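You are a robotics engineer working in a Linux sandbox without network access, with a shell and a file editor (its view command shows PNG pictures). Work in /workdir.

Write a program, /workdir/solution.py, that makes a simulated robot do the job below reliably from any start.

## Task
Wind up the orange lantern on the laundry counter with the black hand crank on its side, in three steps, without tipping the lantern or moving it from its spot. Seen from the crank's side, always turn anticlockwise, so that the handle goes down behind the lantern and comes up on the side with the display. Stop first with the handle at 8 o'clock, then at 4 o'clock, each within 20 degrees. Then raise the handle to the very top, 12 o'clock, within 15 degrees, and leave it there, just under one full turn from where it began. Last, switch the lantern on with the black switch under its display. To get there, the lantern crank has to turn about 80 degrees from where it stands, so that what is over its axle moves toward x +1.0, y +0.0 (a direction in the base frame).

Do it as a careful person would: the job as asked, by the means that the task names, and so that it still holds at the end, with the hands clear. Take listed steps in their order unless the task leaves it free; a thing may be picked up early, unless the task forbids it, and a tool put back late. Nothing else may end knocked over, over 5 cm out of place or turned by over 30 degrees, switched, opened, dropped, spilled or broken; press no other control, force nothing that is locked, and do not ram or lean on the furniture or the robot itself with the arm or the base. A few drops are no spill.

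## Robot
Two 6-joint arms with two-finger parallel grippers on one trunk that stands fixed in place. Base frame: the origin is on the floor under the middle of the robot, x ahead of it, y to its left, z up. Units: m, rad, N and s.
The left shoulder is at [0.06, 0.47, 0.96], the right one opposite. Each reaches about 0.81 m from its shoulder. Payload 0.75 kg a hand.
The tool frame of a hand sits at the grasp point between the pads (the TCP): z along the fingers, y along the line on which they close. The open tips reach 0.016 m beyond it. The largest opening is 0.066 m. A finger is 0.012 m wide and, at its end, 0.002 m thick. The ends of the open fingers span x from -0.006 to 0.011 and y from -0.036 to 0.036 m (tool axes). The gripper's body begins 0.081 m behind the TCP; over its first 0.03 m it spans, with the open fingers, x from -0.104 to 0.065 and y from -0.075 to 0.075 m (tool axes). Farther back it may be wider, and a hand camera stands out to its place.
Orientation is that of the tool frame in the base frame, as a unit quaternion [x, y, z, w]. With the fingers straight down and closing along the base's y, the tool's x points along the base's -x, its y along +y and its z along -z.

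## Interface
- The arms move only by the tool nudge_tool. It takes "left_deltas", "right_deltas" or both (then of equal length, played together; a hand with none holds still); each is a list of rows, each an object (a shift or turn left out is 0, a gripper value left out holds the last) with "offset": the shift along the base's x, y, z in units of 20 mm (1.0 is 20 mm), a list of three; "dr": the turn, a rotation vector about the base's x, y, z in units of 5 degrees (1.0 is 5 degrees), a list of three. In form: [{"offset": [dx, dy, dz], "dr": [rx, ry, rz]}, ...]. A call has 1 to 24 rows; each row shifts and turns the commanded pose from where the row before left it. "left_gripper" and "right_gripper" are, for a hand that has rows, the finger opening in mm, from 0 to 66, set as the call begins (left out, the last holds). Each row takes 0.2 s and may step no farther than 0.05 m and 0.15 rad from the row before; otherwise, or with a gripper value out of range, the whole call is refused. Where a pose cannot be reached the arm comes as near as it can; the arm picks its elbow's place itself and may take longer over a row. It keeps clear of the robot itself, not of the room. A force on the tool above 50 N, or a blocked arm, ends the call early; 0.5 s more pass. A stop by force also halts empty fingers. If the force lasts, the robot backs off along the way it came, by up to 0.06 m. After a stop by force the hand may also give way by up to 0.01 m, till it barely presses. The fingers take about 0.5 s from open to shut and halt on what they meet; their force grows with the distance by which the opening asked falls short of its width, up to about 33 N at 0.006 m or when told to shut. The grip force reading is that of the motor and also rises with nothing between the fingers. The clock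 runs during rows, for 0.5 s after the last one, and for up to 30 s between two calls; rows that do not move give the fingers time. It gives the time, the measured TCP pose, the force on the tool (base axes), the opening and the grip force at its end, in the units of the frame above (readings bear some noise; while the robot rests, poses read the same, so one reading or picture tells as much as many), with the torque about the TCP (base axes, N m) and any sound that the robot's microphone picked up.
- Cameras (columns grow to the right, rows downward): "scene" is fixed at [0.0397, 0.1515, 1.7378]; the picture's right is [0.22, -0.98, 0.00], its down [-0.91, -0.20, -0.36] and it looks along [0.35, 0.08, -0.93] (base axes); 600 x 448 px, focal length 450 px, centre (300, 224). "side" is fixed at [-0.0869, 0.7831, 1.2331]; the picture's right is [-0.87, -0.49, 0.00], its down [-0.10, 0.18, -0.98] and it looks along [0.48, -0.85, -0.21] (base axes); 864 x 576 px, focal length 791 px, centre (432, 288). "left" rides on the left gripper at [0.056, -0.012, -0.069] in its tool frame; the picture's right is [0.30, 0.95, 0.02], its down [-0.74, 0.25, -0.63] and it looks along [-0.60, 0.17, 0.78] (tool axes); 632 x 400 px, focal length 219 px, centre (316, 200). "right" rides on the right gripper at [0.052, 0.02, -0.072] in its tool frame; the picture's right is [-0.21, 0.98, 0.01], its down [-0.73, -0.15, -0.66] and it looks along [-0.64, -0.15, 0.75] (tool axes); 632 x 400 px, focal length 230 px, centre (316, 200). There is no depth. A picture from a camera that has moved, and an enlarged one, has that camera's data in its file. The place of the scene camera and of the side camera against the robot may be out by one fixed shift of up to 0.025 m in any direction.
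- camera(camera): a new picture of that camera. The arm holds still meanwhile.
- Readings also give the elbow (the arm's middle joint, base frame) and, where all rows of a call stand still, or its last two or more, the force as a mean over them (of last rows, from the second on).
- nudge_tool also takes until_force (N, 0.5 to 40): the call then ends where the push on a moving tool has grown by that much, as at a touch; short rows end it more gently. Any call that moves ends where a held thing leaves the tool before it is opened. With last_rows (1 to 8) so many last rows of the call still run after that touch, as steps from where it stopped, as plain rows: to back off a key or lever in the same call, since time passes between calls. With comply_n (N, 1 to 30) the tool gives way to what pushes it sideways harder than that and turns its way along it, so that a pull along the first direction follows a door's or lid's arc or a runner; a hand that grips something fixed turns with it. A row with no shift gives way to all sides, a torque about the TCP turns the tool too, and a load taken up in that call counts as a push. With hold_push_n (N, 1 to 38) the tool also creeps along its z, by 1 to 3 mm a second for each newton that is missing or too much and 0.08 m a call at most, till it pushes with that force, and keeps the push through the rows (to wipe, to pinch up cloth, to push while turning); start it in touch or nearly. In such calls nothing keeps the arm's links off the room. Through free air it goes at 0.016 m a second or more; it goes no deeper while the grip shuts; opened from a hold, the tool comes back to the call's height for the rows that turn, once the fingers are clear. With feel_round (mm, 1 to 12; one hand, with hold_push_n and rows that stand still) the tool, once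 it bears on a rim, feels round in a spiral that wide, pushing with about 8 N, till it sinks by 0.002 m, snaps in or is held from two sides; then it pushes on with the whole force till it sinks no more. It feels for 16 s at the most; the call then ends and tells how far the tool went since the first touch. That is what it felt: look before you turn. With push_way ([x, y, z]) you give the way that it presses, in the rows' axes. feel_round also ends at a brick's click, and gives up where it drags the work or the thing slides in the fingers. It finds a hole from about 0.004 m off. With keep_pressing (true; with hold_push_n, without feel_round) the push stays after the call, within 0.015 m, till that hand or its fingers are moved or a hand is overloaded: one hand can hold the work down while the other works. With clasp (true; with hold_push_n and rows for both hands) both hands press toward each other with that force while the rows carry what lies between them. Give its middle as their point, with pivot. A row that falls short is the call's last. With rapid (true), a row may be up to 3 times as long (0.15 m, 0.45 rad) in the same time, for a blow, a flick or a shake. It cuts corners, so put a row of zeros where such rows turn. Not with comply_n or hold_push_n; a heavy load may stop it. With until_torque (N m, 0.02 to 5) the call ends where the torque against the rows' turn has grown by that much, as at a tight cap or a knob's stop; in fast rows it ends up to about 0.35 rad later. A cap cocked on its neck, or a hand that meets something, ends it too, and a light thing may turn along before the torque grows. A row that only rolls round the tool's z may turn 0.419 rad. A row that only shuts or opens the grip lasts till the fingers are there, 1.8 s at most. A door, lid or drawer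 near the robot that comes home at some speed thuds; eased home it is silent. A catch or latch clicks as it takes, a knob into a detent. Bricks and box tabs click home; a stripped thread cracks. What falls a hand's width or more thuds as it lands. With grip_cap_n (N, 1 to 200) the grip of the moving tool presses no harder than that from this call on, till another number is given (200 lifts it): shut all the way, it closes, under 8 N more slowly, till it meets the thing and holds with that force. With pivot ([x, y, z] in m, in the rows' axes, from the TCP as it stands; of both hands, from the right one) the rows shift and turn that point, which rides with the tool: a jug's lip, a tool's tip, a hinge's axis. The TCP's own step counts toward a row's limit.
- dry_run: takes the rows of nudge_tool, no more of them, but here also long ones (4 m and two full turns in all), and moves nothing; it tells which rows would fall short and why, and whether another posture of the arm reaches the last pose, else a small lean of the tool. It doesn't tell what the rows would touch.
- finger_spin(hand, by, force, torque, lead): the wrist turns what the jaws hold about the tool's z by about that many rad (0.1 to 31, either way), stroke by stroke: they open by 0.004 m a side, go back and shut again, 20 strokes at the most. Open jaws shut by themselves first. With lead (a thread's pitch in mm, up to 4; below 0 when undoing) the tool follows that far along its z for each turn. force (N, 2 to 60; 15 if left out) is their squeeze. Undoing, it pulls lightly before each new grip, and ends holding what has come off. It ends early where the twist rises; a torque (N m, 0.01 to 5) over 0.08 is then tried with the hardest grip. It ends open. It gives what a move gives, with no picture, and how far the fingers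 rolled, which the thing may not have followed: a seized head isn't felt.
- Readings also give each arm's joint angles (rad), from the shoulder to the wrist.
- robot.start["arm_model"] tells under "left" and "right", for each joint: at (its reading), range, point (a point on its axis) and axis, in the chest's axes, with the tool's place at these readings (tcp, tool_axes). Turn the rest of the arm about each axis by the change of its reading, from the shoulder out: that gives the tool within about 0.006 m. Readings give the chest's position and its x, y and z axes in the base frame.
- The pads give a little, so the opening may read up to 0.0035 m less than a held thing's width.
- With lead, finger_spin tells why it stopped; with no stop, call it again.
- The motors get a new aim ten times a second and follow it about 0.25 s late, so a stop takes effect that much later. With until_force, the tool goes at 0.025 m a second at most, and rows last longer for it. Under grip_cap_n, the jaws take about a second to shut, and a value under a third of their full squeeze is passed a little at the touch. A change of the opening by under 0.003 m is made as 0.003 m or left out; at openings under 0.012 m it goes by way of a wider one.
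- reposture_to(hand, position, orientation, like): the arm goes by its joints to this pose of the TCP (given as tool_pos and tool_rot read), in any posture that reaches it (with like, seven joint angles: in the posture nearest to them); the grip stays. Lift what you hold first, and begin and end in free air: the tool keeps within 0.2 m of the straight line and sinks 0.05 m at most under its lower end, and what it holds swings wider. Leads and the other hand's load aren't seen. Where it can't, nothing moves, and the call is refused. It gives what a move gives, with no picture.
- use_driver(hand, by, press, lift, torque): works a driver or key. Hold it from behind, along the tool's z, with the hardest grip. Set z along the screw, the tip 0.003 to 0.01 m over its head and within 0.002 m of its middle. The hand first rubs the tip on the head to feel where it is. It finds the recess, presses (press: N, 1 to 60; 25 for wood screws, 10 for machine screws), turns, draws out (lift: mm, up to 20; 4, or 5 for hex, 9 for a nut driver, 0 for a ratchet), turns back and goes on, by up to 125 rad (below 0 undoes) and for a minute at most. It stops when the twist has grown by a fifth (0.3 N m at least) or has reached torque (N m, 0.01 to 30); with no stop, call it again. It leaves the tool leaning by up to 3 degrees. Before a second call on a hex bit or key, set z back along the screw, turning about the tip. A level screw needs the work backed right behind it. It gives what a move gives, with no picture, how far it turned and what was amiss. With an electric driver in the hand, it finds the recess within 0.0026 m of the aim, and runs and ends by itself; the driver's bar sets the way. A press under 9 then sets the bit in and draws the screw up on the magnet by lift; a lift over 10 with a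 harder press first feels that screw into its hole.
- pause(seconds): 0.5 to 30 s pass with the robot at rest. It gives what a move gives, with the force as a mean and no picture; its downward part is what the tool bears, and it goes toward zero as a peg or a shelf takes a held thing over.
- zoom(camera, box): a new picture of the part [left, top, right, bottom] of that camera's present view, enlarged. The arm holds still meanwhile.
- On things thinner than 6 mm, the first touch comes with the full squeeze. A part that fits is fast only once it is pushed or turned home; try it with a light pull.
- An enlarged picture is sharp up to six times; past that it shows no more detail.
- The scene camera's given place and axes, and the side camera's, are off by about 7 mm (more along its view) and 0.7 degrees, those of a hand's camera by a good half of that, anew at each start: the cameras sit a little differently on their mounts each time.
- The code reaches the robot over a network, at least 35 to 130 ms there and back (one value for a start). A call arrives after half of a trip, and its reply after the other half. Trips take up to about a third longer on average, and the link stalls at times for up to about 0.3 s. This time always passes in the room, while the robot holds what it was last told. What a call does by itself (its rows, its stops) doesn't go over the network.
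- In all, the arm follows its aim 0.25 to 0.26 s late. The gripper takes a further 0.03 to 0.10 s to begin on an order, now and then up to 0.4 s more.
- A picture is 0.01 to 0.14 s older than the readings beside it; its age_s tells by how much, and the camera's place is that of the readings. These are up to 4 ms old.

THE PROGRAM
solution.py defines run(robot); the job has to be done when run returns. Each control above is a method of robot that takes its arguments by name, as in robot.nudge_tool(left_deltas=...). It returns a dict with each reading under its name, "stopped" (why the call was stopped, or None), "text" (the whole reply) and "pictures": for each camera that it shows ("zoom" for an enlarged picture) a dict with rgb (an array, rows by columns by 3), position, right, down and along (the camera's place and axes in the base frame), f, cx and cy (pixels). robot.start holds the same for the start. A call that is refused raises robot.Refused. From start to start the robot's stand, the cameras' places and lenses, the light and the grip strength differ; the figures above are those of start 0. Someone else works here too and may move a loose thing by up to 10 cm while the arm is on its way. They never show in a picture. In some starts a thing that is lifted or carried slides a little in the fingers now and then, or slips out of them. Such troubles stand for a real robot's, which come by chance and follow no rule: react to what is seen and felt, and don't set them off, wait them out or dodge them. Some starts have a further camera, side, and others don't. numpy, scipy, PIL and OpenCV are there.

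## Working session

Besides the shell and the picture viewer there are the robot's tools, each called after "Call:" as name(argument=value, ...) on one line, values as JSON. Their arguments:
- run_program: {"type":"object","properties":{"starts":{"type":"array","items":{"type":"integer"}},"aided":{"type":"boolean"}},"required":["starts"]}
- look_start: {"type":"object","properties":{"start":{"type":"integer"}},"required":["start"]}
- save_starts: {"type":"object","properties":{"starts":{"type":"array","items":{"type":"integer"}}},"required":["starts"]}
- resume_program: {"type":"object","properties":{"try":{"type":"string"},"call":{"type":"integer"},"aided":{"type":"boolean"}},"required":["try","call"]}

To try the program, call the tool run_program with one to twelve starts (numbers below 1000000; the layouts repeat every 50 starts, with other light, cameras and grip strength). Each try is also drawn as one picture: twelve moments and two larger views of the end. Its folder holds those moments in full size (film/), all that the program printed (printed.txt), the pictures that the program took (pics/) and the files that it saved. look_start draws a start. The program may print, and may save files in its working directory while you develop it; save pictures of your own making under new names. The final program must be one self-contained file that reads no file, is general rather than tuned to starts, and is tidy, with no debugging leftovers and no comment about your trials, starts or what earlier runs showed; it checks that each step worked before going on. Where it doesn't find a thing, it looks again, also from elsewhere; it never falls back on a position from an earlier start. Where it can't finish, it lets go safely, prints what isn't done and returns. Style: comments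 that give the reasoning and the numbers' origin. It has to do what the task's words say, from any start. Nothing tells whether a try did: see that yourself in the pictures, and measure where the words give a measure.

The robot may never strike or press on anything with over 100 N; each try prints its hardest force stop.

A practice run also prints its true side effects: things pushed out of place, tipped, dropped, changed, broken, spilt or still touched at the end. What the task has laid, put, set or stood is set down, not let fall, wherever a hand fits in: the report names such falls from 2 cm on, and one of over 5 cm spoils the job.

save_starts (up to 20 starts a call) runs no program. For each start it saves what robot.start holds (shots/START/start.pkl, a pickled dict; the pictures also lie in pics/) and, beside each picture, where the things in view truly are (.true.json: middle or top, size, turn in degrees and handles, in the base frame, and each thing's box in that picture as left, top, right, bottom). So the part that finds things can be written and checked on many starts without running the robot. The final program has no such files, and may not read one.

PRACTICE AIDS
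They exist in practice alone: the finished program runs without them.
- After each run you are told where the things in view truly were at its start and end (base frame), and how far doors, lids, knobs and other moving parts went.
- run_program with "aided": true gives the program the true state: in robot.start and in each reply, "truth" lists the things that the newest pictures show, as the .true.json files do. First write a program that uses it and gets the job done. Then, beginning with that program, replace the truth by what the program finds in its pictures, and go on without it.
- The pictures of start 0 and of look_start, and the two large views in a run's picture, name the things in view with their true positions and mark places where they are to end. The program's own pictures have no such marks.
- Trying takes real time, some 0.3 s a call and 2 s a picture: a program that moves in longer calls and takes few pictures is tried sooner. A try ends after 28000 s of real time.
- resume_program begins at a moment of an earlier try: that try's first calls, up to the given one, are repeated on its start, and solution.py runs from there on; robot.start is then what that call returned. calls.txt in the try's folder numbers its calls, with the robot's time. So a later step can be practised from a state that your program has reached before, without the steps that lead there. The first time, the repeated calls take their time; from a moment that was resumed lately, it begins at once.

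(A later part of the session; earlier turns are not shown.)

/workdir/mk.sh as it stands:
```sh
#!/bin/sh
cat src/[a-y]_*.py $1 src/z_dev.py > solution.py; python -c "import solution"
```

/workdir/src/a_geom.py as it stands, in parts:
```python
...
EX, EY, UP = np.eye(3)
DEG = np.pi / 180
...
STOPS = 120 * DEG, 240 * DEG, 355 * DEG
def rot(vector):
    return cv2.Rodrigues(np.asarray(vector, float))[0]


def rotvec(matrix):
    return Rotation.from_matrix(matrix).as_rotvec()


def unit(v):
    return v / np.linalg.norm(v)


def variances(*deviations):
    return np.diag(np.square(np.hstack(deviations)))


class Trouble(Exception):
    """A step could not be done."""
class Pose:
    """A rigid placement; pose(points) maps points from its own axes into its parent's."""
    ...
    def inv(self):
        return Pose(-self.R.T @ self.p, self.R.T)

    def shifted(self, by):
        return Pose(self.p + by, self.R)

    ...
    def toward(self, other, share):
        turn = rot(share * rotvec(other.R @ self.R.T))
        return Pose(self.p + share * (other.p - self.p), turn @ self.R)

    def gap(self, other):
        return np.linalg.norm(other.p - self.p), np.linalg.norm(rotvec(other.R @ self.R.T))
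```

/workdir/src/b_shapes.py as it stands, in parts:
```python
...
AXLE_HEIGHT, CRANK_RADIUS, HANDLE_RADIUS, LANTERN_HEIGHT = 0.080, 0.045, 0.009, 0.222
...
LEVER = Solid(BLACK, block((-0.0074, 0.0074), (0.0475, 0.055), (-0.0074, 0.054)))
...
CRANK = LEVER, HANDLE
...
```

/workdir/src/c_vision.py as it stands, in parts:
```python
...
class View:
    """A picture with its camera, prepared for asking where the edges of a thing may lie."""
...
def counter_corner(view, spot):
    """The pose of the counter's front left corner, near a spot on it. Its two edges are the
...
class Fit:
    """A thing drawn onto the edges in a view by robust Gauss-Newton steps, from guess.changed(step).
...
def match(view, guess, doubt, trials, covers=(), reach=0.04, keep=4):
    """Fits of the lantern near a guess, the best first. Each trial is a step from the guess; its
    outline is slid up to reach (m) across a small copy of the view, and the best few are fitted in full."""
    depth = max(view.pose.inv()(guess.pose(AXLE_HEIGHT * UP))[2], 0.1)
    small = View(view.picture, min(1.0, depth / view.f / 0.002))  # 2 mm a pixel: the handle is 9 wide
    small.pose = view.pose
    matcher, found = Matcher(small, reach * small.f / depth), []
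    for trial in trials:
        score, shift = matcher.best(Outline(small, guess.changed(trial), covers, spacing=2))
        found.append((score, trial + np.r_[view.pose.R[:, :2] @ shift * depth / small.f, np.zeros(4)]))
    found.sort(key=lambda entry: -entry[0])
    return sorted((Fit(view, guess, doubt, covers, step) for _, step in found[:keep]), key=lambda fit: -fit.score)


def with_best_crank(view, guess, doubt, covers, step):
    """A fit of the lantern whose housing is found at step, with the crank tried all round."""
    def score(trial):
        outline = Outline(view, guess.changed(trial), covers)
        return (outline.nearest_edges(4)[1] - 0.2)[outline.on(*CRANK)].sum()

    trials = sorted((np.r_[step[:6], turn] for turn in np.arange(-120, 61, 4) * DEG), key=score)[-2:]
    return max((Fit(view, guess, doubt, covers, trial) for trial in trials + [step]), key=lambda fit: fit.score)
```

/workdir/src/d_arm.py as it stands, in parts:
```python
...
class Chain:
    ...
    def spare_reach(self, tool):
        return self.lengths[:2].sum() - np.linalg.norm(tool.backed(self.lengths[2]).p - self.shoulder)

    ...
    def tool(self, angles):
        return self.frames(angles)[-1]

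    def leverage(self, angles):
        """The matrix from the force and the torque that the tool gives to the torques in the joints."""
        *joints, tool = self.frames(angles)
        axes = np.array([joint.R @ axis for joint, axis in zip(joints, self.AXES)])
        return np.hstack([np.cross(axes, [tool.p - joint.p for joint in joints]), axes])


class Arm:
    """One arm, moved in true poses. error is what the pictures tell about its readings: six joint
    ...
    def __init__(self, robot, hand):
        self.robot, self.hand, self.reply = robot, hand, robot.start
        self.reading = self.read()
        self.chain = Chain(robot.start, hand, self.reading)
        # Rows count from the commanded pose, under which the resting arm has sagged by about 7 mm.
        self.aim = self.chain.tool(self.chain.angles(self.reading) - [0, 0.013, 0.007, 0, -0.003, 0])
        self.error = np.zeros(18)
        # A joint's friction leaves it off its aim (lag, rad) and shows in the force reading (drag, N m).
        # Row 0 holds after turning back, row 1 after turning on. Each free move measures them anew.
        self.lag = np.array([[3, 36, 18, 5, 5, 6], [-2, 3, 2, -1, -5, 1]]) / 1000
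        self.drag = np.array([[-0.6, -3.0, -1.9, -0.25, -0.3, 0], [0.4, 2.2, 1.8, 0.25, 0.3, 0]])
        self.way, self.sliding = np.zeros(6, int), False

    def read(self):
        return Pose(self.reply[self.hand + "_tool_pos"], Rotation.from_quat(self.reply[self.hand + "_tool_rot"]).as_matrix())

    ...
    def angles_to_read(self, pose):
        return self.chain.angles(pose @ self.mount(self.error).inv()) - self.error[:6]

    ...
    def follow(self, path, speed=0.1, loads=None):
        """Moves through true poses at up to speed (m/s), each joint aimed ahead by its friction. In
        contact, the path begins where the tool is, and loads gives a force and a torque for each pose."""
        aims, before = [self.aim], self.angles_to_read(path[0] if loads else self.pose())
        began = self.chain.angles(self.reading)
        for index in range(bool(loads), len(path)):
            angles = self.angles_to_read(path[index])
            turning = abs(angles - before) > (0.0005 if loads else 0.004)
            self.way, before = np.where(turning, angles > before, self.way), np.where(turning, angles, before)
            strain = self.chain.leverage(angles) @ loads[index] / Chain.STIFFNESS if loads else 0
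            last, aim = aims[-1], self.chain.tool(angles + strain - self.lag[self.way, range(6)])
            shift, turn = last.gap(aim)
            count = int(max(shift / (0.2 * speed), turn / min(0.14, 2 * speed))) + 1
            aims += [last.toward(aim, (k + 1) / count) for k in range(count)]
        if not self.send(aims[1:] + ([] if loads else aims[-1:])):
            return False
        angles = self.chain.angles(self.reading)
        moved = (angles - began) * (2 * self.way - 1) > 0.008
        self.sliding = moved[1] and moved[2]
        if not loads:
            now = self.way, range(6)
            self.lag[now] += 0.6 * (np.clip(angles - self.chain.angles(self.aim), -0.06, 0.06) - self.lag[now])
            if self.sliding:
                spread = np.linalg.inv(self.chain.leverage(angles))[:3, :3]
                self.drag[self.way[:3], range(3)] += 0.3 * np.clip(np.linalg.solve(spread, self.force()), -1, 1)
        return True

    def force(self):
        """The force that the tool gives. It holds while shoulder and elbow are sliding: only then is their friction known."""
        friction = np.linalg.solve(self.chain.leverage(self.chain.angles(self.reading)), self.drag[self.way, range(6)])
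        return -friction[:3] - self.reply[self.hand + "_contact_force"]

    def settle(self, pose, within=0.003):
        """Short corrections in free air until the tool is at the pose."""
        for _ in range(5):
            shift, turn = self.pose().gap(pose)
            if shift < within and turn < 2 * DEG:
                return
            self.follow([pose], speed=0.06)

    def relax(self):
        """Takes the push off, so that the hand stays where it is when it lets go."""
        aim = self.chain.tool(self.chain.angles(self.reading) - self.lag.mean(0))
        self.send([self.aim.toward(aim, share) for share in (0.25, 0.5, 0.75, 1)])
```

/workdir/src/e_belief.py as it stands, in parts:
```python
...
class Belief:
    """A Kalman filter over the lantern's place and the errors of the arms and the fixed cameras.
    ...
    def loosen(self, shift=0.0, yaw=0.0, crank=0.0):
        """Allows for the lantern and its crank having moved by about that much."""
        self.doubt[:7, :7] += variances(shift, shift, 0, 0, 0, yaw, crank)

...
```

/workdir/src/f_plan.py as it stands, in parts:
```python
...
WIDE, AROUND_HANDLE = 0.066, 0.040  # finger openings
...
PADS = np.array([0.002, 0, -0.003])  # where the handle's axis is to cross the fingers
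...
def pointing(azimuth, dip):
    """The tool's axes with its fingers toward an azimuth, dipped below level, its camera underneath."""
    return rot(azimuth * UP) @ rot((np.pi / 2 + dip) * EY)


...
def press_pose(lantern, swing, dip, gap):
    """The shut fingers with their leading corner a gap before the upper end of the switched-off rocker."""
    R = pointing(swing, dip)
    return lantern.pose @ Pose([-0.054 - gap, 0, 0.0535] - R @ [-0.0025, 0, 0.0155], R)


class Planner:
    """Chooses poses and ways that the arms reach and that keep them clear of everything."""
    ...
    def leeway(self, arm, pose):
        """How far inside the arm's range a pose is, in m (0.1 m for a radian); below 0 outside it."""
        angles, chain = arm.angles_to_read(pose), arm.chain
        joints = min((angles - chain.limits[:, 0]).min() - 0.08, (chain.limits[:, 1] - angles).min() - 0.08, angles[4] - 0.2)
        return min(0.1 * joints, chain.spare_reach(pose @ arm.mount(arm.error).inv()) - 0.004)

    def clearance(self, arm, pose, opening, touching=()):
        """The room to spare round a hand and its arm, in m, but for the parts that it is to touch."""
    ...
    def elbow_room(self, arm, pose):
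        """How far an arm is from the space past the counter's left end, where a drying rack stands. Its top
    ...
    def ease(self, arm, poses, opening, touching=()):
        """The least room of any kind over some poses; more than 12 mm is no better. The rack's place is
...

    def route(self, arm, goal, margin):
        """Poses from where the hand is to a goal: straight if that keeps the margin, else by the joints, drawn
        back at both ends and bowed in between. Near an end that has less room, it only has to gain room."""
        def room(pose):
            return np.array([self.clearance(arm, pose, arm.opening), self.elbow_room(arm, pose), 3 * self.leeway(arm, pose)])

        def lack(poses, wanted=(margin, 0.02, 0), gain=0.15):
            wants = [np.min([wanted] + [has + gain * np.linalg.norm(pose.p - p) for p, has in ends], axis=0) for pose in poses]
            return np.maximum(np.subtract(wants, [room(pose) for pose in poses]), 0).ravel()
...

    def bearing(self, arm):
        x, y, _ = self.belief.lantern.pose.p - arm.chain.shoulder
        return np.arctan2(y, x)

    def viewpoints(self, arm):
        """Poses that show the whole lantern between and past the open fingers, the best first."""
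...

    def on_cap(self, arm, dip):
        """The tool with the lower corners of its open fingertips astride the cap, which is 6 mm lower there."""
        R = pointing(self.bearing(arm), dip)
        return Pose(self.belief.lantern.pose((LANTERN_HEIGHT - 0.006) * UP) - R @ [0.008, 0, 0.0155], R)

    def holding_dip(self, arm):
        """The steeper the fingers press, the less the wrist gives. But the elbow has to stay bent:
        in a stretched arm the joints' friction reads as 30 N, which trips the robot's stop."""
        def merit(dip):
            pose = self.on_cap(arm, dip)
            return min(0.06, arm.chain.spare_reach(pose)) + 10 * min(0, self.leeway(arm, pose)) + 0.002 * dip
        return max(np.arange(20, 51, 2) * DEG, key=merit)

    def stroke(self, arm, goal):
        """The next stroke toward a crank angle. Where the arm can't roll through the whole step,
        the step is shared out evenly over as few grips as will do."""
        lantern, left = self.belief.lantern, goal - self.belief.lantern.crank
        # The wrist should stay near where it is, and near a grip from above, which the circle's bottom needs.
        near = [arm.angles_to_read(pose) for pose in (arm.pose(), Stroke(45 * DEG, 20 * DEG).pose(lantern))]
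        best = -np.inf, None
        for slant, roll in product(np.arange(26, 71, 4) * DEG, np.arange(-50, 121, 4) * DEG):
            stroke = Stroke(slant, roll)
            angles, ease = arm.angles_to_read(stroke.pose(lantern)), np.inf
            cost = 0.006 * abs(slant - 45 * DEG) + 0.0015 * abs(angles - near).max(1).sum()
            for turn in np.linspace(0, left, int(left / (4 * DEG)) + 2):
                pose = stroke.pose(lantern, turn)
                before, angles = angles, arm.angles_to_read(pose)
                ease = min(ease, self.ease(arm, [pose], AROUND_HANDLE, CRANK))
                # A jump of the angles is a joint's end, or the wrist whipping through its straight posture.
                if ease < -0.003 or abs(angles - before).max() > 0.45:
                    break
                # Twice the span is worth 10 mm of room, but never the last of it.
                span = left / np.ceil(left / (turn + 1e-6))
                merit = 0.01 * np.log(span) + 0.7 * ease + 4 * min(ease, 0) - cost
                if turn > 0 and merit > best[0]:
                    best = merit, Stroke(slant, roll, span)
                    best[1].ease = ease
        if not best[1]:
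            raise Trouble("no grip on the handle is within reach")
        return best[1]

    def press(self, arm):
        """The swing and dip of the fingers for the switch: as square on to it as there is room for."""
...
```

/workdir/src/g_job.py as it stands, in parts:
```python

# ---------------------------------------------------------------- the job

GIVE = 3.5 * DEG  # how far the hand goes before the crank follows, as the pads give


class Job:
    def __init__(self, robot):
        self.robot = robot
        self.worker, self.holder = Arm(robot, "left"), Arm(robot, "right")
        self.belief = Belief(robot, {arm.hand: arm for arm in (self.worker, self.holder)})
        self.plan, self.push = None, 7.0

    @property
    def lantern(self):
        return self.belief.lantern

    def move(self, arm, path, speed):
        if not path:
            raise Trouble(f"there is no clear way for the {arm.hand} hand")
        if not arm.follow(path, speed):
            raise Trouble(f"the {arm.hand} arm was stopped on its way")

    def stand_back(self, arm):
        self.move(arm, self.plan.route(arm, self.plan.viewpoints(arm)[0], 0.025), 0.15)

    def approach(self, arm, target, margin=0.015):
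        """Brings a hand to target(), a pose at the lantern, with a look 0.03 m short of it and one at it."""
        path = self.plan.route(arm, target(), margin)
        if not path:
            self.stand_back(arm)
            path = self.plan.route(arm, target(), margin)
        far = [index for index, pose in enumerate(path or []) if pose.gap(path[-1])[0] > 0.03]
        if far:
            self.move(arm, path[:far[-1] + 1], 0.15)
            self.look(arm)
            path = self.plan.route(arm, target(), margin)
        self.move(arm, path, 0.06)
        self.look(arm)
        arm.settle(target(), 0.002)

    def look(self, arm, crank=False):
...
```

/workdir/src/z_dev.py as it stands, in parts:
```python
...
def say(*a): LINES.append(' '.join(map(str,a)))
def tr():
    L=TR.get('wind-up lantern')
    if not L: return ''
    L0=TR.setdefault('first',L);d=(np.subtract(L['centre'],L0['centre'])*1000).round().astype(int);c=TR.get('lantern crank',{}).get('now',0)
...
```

View /workdir/pics/a.png

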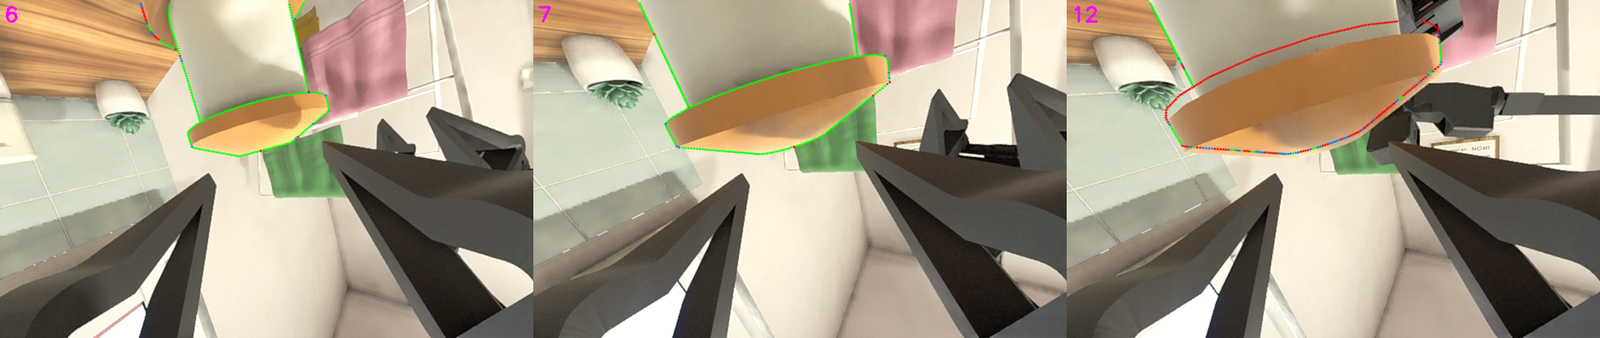

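```bash
cd /workdir && cp -r src /tmp/src_021 && cat > ed.py <<'P'
def sub(f,a,b):
    f='src/'+f;s=open(f).read(); assert s.count(a)==1,(f,a,s.count(a)); open(f,'w').write(s.replace(a,b))
def between(f,a,b,new):
    f='src/'+f;s=open(f).read();i=s.index(a);j=s.index(b,i) if b else len(s);open(f,'w').write(s[:i]+new+s[j:])
P
python - <<'P'
from ed import *
sub('c_vision.py','''    return sorted((Fit(view, guess, doubt, covers, step) for _, step in found[:keep]), key=lambda fit: -fit.score)
''','''    fits = [Fit(view, guess, doubt, covers, step) for _, step in found[:keep]]
    return sorted(fits + [Fit(view, guess, doubt, covers)], key=lambda fit: -fit.score)
''')
sub('c_vision.py','np.arange(-120, 61, 4)','np.arange(-180, 180, 4)')
between('d_arm.py','        angles = self.chain.angles(self.reading)\n        moved','    def settle','''        angles = self.chain.angles(self.reading)
        self.sliding = (angles - began) * (2 * self.way - 1) > 0.008
        if loads:
            return True
        if self.pose().gap(path[-1])[0] > 0.018:  # twice what friction explains
            return False
        now = self.way, range(6)
        self.lag[now] += 0.6 * (np.clip(angles - self.chain.angles(self.aim), -0.06, 0.06) - self.lag[now])
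        if self.sliding[1:3].all():
            spread = np.linalg.inv(self.chain.leverage(angles))[:3, :3]
            self.drag[self.way[:3], range(3)] += 0.3 * np.clip(np.linalg.solve(spread, self.force()[0]), -1, 1)
        return True

    def force(self):
        """The force that the tool gives, and its covariance. A joint's friction is known
        to about a quarter while the joint slides, and not at all while it sticks."""
        spread = np.linalg.inv(self.chain.leverage(self.chain.angles(self.reading)))[:3]
        friction = self.drag[self.way, range(6)]
        doubt = variances(np.where(self.sliding, 0.25, 1) * friction)
        return -spread @ friction - self.reply[self.hand + "_contact_force"], spread @ doubt @ spread.T

''')
sub('d_arm.py','np.zeros(6, int), False','np.zeros(6, int), np.zeros(6, bool)')
between('f_plan.py','    def route(','    def bearing','''    def smooth(self, arm, poses):
        """A jump of the angles is a joint's end, or the wrist whipping through its straight posture."""
        return abs(np.diff([arm.angles_to_read(pose) for pose in poses], axis=0)).max() < 0.45

    def route(self, arm, goal):
        """Poses from where the hand is to a goal in free air, or None: straight if that keeps 0.02 m
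        of room, else by the joints in a bow. Near an end that has less room, it only has to gain room."""
        def room(pose):
            return np.array([self.clearance(arm, pose, arm.opening), self.elbow_room(arm, pose), 3 * self.leeway(arm, pose)])

        def lack(poses, wanted=(0.02, 0.02, 0), gain=0.15):
            wants = [np.min([wanted] + [has + gain * np.linalg.norm(pose.p - p) for p, has in ends], axis=0) for pose in poses]
            return np.maximum(np.subtract(wants, [room(pose) for pose in poses]), 0).ravel()

        def bowed(shape):
            bow = (1 - t) * chain.angles(start) + t * chain.angles(goal) + np.sin(np.pi * t) * shape[:6]
            bow[:, :3] += np.sin(2 * np.pi * t) * shape[6:]
            return [chain.tool(angles) for angles in bow]

        def clear(poses):
            between = [one.toward(other, share) for one, other in zip(poses, poses[1:]) for share in np.arange(0, 1, 0.125)]
            return lack(between, (0.004, 0, 0), 0).max() < 0.004

        chain, start = arm.chain, arm.pose()
        ends = [(pose.p, room(pose) - 0.002) for pose in (start, goal)]
        turn = abs(chain.angles(goal) - chain.angles(start)).max()
        if turn > 4.7:  # no room to unwind the wrist on the way
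            return None
        t = np.sin(np.linspace(0, np.pi / 2, 5 + int(8 * turn)))[:, None] ** 2  # short steps at the ends, where it is tight
        straight = [start.toward(goal, share) for share in t[:, 0]]
        if self.smooth(arm, straight) and lack(straight).max() < 0.002 and clear(straight):
            return straight[1:]
        # The search begins with no bow, then with the shoulder or the elbow raised.
        best = np.inf, None
        for joints in ((0, 0, 0), (0, -0.5, 0), (-0.2, 0, -0.5)):
            shape = np.r_[joints, np.zeros(6)] + 0.01
            found = least_squares(lambda shape: np.r_[lack(bowed(shape)), 0.004 * shape], shape, max_nfev=15, x_scale=0.2)
            worst = found.fun[:-len(shape)].max()
            if worst < best[0] and clear(bowed(found.x)):
                best = worst, bowed(found.x)[1:]
            if best[0] < 0.004:
                break
        return best[1]

    def swivel(self, arm, goal):
        """Poses that roll the open fingers round the handle to a new grip, or None. On the way the fingers may
        slant more or less, whichever gives the most room."""
        start, grip = arm.pose(), Pose(PADS)
        if np.linalg.norm(start(PADS) - goal(PADS)) > 0.025:
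            return None
        shares = np.linspace(0, 1, 3 + int(start.gap(goal)[1] / 0.1))
        ways = [[(start @ grip).toward(goal @ grip, t) @ Pose(R=rot(bow * np.sin(np.pi * t) * EY)) @ grip.inv() for t in shares]
                for bow in np.array([0, -8, 8, -16, 16, -24, 24]) * DEG]
        eases = [self.ease(arm, way[1:-1], AROUND_HANDLE, (LEVER,)) if self.smooth(arm, way) else -1 for way in ways]
        return ways[np.argmax(np.round(eases, 3))][1:] if max(eases) > -0.004 else None

    def way_out(self, arm, pose):
        """A shift of 0.05 m, in the tool's axes, that takes a hand from a pose at the lantern into free air."""
        def merit(shift):
            poses = [pose @ Pose(share * shift) for share in (0.2, 0.5, 1)]
            room = sum(min(0.025, self.clearance(arm, each, arm.opening)) for each in poses)
            return room + 10 * min(0, self.leeway(arm, poses[-1]), self.elbow_room(arm, poses[-1]) / 2 - 0.005)
        return max((rot(angle * DEG * EY) @ (-0.05 * UP) for angle in (0, -20, 20, -40, 40, -60, 60)), key=merit)

''')
between('f_plan.py','    def on_cap(','    def stroke(','''    def on_cap(self, arm, dip):
        """The open fingers laid astride the cap, which is 6 mm lower there, their tips 8 mm past its middle."""
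        R = pointing(self.bearing(arm), dip)
        return Pose(self.belief.lantern.pose((LANTERN_HEIGHT - 0.006) * UP) - R @ [0.010, 0, 0.0075], R)

    def holding_dip(self, arm):
        """At about 18 degrees the pads' edges bear on the cap; steeper fingers stand on their slippery tips.
        The elbow has to stay bent: in a stretched arm the joints' friction alone reads as 35 N."""
        def merit(dip):
            pose = self.on_cap(arm, dip)
            return min(0.05, arm.chain.spare_reach(pose)) + 10 * min(0, self.leeway(arm, pose)) - 0.01 * abs(dip - 18 * DEG)
        return max(np.arange(14, 35) * DEG, key=merit)

''')
sub('f_plan.py','''                # A jump of the angles is a joint's end, or the wrist whipping through its straight posture.
''','')
open('src/g_job.py','w').write('''

# ---------------------------------------------------------------- the job

class Job:
    def __init__(self, robot):
        self.robot = robot
        self.worker, self.holder = self.arms = Arm(robot, "left"), Arm(robot, "right")
        self.belief = Belief(robot, {arm.hand: arm for arm in self.arms})
        self.plan, self.spot = None, None
        self.stops, self.switched = list(STOPS), False
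        # With the joints' friction on top, 27 N stays just under the 50 N at which the robot stops.
        self.weight = 27.0

    @property
    def lantern(self):
        return self.belief.lantern

    def move(self, arm, path, speed):
        if not path:
            raise Trouble(f"there is no clear way for the {arm.hand} hand")
        if not arm.follow(path, speed):
            raise Trouble(f"the {arm.hand} arm was held up on its way")

    def draw_out(self, arm):
        pose = arm.pose()
        if self.plan.clearance(arm, pose, arm.opening) < 0.012:
            shift = self.plan.way_out(arm, pose)
            self.move(arm, [pose @ Pose(share * shift) for share in (0.2, 0.5, 1)], 0.06)

    def stand_back(self, arm):
        self.draw_out(arm)
        routes = (self.plan.route(arm, pose) for pose in self.plan.viewpoints(arm)[:3])
        self.move(arm, next(filter(None, routes), None), 0.15)

    def approach(self, arm, target):
        """Brings a hand to target(), a pose at the lantern, with a look before it goes in."""
        shift = self.plan.way_out(arm, target())
        self.draw_out(arm)
        path = self.plan.route(arm, target() @ Pose(shift))
        if not path:
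            self.stand_back(arm)
            path = self.plan.route(arm, target() @ Pose(shift))
        self.move(arm, path, 0.15)
        self.look(arm)
        self.move(arm, [target() @ Pose(share * shift) for share in (0.85, 0.6, 0.3, 0)], 0.06)

    def look(self, arm, crank=False):
        fit = self.belief.look(arm, crank)
        if not fit:
            raise Trouble(f"the {arm.hand} camera doesn't find the lantern where it was")
        return fit

    def survey(self):
        fits = (self.belief.survey(camera) for camera in ("scene", "side") if camera in self.robot.start["pictures"])
        return next(filter(None, fits), None)

    def find(self):
        fit = self.survey()
        if not fit:
            raise Trouble("the lantern was not found")
        self.plan = Planner(self.belief, counter_corner(View(self.robot.start["pictures"]["scene"]), fit.thing.pose.p))
        for arm in self.arms:
            self.stand_back(arm)
        fit = self.survey() or fit
        self.look(self.worker, crank=True)
        self.look(self.holder)
        self.plan.corner = self.plan.corner.shifted(self.lantern.pose.p - fit.thing.pose.p)

    def hold(self):
        arm, dip = self.holder, self.plan.holding_dip(self.holder)
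        self.approach(arm, lambda: self.plan.on_cap(arm, dip).shifted(0.02 * UP))
        self.look(arm)
        seat = self.plan.on_cap(arm, dip)
        self.move(arm, [seat.shifted(0.01 * UP)], 0.03)
        say("# hold dip", dip / DEG, arm.chain.spare_reach(seat))
        loads = [np.r_[-share * self.weight * UP, 0, 0, 0] for share in (0, 0.15, 0.4, 0.7, 1)]
        if not arm.follow([seat.shifted(0.01 * UP)] + [seat] * 4, 0.03, loads):
            self.weight *= 0.85
            raise Trouble("the robot stopped the hand that holds the lantern")
        say("# held", arm.reply["right_contact_force"], (arm.pose().p - seat.p) * 1000, tr())
        if arm.pose().gap(seat)[0] > 0.012:
            raise Trouble("the holding hand missed the cap")
        self.spot = self.lantern.pose

    def roll(self, span):
        arm, lantern = self.worker, self.lantern
        axle, axis, start = lantern.pose(AXLE_HEIGHT * UP), lantern.pose.R[:, 1], arm.pose()
        grip = start(PADS) - axle
        spoke = unit(grip - grip @ axis * axis)
        ways = np.column_stack([np.cross(axis, spoke), spoke, axis])
        force, turned, rolled = np.array([7.0, 0, 0]), 0.0, 0.0
        for _ in range(int(span / (5 * DEG)) + 4):
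            step = min(8 * DEG, span - turned)
            path, loads = [], []
            for more in np.linspace(0, step, 4):
                R, swing = rot((rolled + 1.05 * more) * axis) @ start.R, rot((turned + more) * axis)
                path.append(Pose(axle + swing @ grip - R @ PADS, R))
                loads.append(np.r_[swing @ ways @ force, 0.35 * axis])
            if step < 2 * DEG or (turned and self.plan.ease(arm, path[-1:], arm.opening, CRANK) < -0.003):
                break
            if not arm.follow(path, 0.05, loads):
                break
            now, aimed = arm.pose(), turned + step
            turned = np.arctan2(*(now(PADS) - axle) @ ways[:, :2])
            rolled = rotvec(now.R @ start.R.T) @ axis
            felt, doubt = arm.force()
            aside = np.linalg.solve(np.eye(3) + doubt / 4 ** 2, felt - force[0] * swing @ ways[:, 0]) @ swing @ ways
            say("      aimed %.1f turned %.1f rolled %.1f est %.1f" % (aimed / DEG, turned / DEG, rolled / DEG, (lantern.crank + turned) / DEG), "P", force, "felt", aside + [force[0], 0, 0],
                "r %.1f a %.1f" % (1000 * np.linalg.norm(np.cross(now(PADS) - axle, axis)), 1000 * (now(PADS) - axle) @ axis))
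            if np.linalg.norm(now(PADS) - axle - rot(turned * axis) @ grip) > 0.005:
                break
            force = np.clip(force + np.r_[0.4 * (aimed - turned) / DEG, -0.5 * aside[1:]], [3, -6, -6], [18, 6, 6])
        return turned

    def stroke(self, goal):
        arm = self.worker
        stroke = self.plan.stroke(arm, goal)
        path = self.plan.swivel(arm, stroke.pose(self.lantern))
        say("STROKE %.0f/%.0f:%.0f e%.0f" % (stroke.slant / DEG, stroke.roll / DEG, stroke.span / DEG, stroke.ease * 1000), bool(path))
        if path:
            self.move(arm, path, 0.06)
        else:
            self.approach(arm, lambda: stroke.pose(self.lantern))
        self.look(arm)
        arm.settle(stroke.pose(self.lantern), 0.002)
        arm.grip(0, 4)
        if not 0.012 < arm.opening < 0.023:
            raise Trouble("the fingers missed the handle")
        self.lantern.crank += self.roll(min(stroke.span, goal - self.lantern.crank))
        arm.relax()
        arm.grip(AROUND_HANDLE)
        self.belief.loosen(0.003, 2 * DEG, 15 * DEG)
        self.look(arm, crank=True)
        if self.spot.gap(self.lantern.pose)[0] > 0.015:
            raise Trouble("the lantern slips under the holding hand")

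    def wind(self):
        self.worker.grip(AROUND_HANDLE)
        while self.stops:
            for _ in range(10):
                if self.lantern.crank > self.stops[0] - 6 * DEG:
                    break
                self.stroke(self.stops[0])
            else:
                raise Trouble("the crank doesn't turn")
            say("# stop", self.lantern.crank / DEG, tr())
            self.robot.pause(seconds=2)
            self.stops.pop(0)

    def switch_on(self):
        arm = self.worker
        angles = self.plan.press(arm)
        say("# press", np.array(angles) / DEG)
        self.approach(arm, lambda: press_pose(self.lantern, *angles, 0.03))
        self.look(arm)
        arm.grip(0)
        self.move(arm, [press_pose(self.lantern, *angles, 0.012)], 0.05)
        self.look(arm)
        arm.settle(press_pose(self.lantern, *angles, 0.007), 0.002)
        for push in range(0, 22, 3):
            path = [press_pose(self.lantern, *angles, gap) for gap in (0.007, -0.003)]
            moved = arm.follow(path, 0.02, [np.r_[push * self.lantern.pose.R[:, 0], 0, 0, 0]] * 2)
            self.switched = "click" in str(arm.reply.get("heard"))
            if self.switched or not moved:
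                break
        say("# pressed", push, self.lantern.pose.inv()(arm.pose()([-0.0025, 0, 0.0155])) * 1000, tr())
        self.move(arm, [press_pose(self.lantern, *angles, gap) for gap in (0.01, 0.03)], 0.04)
        arm.grip(AROUND_HANDLE)
        self.look(arm)
        if not self.switched:
            raise Trouble("the switch didn't click")

    def let_go(self):
        for arm in self.arms:
            try:
                arm.relax()
                if arm.opening < AROUND_HANDLE - 0.005:
                    arm.grip(AROUND_HANDLE)
                if self.plan:
                    self.stand_back(arm)
            except (Trouble, self.robot.Refused) as trouble:
                print("While letting go:", trouble)


def run(robot):
    job = Job(robot)
    for _ in range(3):
        try:
            job.find()
            job.hold()
            job.wind()
            job.switch_on()
            return
        except (Trouble, robot.Refused) as trouble:
            say("# TROUBLE", trouble)
            print("Letting go:", trouble)
        finally:
            job.let_go()
    print("Not done")
''')
P
./mk.sh; cat dev.py | head -30
```

```text
from util import *
import time,sys
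for f in sorted(glob.glob('src/[a-y]_*.py')): exec(compile(open(f).read(),f,'exec'))
def true_lantern(T):
    if isinstance(T,list): T={t['name']:t for t in T}
    L=T['wind-up lantern'];return Lantern(Pose([*L['centre'][:2],L['foot_top_z'][0]],rot(UP*DEG*(L['yaw']+90))),T.get('lantern crank',{'now':40})['now']*DEG,T.get('lantern switch',{'now':-10})['now']*DEG)
def toolpose(o,h): return Pose(o[h+'_tool_pos'],Rot.from_quat(o[h+'_tool_rot']).as_matrix())
def draw(fit,k=1.5,gamma=0.7):
    o=fit.outline;im=cv2.resize((255*np.clip(o.view.rgb*0.85,0,1)**gamma).astype(np.uint8),None,fx=k,fy=k)
    for p,w in zip(o.pixels,fit.weight):
        cv2.circle(im,tuple((((p+.5)*k-.5)*16).astype(int)),14,(0,255,0) if w>0.4 else (0,120,255) if w>0.1 else (255,0,0),-1,cv2.LINE_AA,4)
    return im
```

```bash
cd /workdir && wc -l src/* && cat mk.sh && cat src/a_geom.py src/b_shapes.py
```

```text
   66 src/a_geom.py
  106 src/b_shapes.py
  217 src/c_vision.py
  152 src/d_arm.py
  104 src/e_belief.py
  227 src/f_plan.py
  200 src/g_job.py
   48 src/z_dev.py
 1120 total
#!/bin/sh
cat src/[a-y]_*.py $1 src/z_dev.py > solution.py; python -c "import solution"
from functools import lru_cache
from itertools import product

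import cv2
import numpy as np
from scipy.linalg import block_diag
from scipy.optimize import least_squares
from scipy.spatial import ConvexHull
from scipy.spatial.distance import cdist
from scipy.spatial.transform import Rotation

EX, EY, UP = np.eye(3)
DEG = np.pi / 180

# 8, 4 and 12 o'clock as crank angles. The last is a little short of the top, where the crank's travel ends.
STOPS = 120 * DEG, 240 * DEG, 355 * DEG


def rot(vector):
    return cv2.Rodrigues(np.asarray(vector, float))[0]


def rotvec(matrix):
    return Rotation.from_matrix(matrix).as_rotvec()


def unit(v):
    return v / np.linalg.norm(v)


def variances(*deviations):
    return np.diag(np.square(np.hstack(deviations)))


class Trouble(Exception):
    """A step could not be done."""


class Pose:
    """A rigid placement; pose(points) maps points from its own axes into its parent's."""

    def __init__(self, p=(0, 0, 0), R=np.eye(3)):
        self.p, self.R = np.array(p, float), np.array(R, float)

    def __call__(self, points):
        return np.asarray(points) @ self.R.T + self.p

    def __matmul__(self, other):
        return Pose(self(other.p), self.R @ other.R)

    def inv(self):
        return Pose(-self.R.T @ self.p, self.R.T)

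    def shifted(self, by):
        return Pose(self.p + by, self.R)

    def backed(self, distance):
        """A tool pose drawn back along its fingers."""
        return self.shifted(-distance * self.R[:, 2])

    def toward(self, other, share):
        turn = rot(share * rotvec(other.R @ self.R.T))
        return Pose(self.p + share * (other.p - self.p), turn @ self.R)

    def gap(self, other):
        return np.linalg.norm(other.p - self.p), np.linalg.norm(rotvec(other.R @ self.R.T))


# ---------------------------------------------------------------- shapes

BLACK, ORANGE, PALE, ANY, HAND = range(5)


class Solid:
    """A convex part of one colour."""

    def __init__(self, colour, *points):
        hull = ConvexHull(np.vstack(points))
        self.colour, self.points = colour, hull.points[hull.vertices]
        planes = np.unique(hull.equations.round(6), axis=0)
        self.normals, self.offsets = planes[:, :3], planes[:, 3]

    def distance(self, points):
        """A lower bound on each point's distance from the part, below 0 inside it."""
        return (points @ self.normals.T + self.offsets).max(-1)

    def entry(self, origin, rays):
        """How far along each ray the part begins, inf where the ray misses it."""
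        slope = rays @ self.normals.T + 1e-12
        t = -(self.normals @ origin + self.offsets) / slope
        near, far = np.where(slope < 0, t, 0).max(1), np.where(slope > 0, t, np.inf).min(1)
        return np.where(near < far, near, np.inf)


def block(xs, ys, zs):
    return np.array([[x, y, z] for x in xs for y in ys for z in zs])


def rings(radius, heights, count=32):
    t = np.arange(count) * 2 * np.pi / count
    return np.vstack([np.c_[radius * np.cos(t), radius * np.sin(t), np.full(count, z)] for z in heights])


def roller(radius, ys):
    return rings(radius, ys, 16)[:, [0, 2, 1]]


def rounded_square(half, corner, heights):
    centres = block((corner - half, half - corner), (corner - half, half - corner), (0,))
    return np.vstack([rings(corner, heights, 16) + centre for centre in centres])


# The lantern's own axes: origin under the middle of its foot, x to its back, y out along the
# crank's axle, z up. The sizes are measured on the lantern. The crank's angle counts from
# 12 o'clock, anticlockwise as seen from the crank's side, which is a positive turn about y.
AXLE_HEIGHT, CRANK_RADIUS, HANDLE_RADIUS, LANTERN_HEIGHT = 0.080, 0.045, 0.009, 0.222
ROCKER_PIVOT, ROCKER_THROW = np.array([-0.048, 0, 0.045]), 10 * DEG
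FOOT = Solid(BLACK, rings(0.0547, (0,)), rings(0.056, (0.0013, 0.0114)), rings(0.0525, (0.0149,)))
BODY = Solid(ORANGE, rounded_square(0.045, 0.0225, (0.0149, 0.1275)), rounded_square(0.042, 0.0195, (0.1306,)))
GLOBE = Solid(PALE, rings(0.040, (0.1306, 0.200)))
CAP = Solid(ORANGE, rings(0.050, (0.200, 0.208)), rings(0.0205, (LANTERN_HEIGHT,)))
DISPLAY = Solid(PALE, block((-0.0455, -0.045), (-0.025, 0.025), (0.079, 0.101)))
LEVER = Solid(BLACK, block((-0.0074, 0.0074), (0.0475, 0.055), (-0.0074, 0.054)))
HANDLE = Solid(BLACK, np.vstack([roller(HANDLE_RADIUS, (0.055, 0.086)), roller(0.0077, (0.087,))]) + CRANK_RADIUS * UP)
CRANK = LEVER, HANDLE
ROCKER = Solid(BLACK, block((-0.0045, 0.0045), (-0.0087, 0.0087), (-0.0133, 0.0133)))

# One finger in the tool's axes, with y counted outward from its pad, measured on the gripper.
WEDGE = Solid(BLACK, block((-0.0025, 0.0083), (0, 0.0008), (0.0155,)),
              block((-0.026, 0.022), (0.0063, 0.031), (-0.0535,)))
KNUCKLE = Solid(HAND, roller(0.0135, (0.004, 0.031)) + [0.018, 0, -0.045],
                block((-0.026, 0.023), (0.005, 0.032), (-0.068, -0.054)))


class Lantern:
    """Where the lantern stands, and the angles of its crank and its rocker switch."""

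    def __init__(self, pose, crank, rocker=-ROCKER_THROW):
        self.pose, self.crank, self.rocker = pose, crank, rocker

    def changed(self, step):
        """Shifted by step[:3], turned at axle height by step[3:6], its crank by step[6]."""
        R = rot(step[3:6]) @ self.pose.R
        p = self.pose(AXLE_HEIGHT * UP) + step[:3] - AXLE_HEIGHT * R[:, 2]
        return type(self)(Pose(p, R), self.crank + step[6], self.rocker)

    def parts(self):
        crank = self.pose @ Pose(AXLE_HEIGHT * UP, rot(self.crank * EY))
        rocker = self.pose @ Pose(ROCKER_PIVOT, rot(self.rocker * EY))
        housing = [(solid, self.pose) for solid in (FOOT, BODY, GLOBE, CAP, DISPLAY)]
        return housing + [(LEVER, crank), (HANDLE, crank), (ROCKER, rocker)]


class LanternCap(Lantern):
    """The lantern's cap alone, which looks the same whichever way the lantern faces."""

    def parts(self):
        return [(CAP, self.pose)]


class Fingers:
    """A hand's two fingers, at a tool pose and an opening."""

    def __init__(self, pose, opening):
        self.pose, self.opening = pose, opening

    def changed(self, step):
        return Fingers(self.pose.shifted(step), self.opening)

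    def parts(self):
        sides = [self.pose @ Pose(side * self.opening / 2 * EY, np.diag([1, side, 1])) for side in (-1, 1)]
        return [(solid, side) for side in sides for solid in (WEDGE, KNUCKLE)]
```

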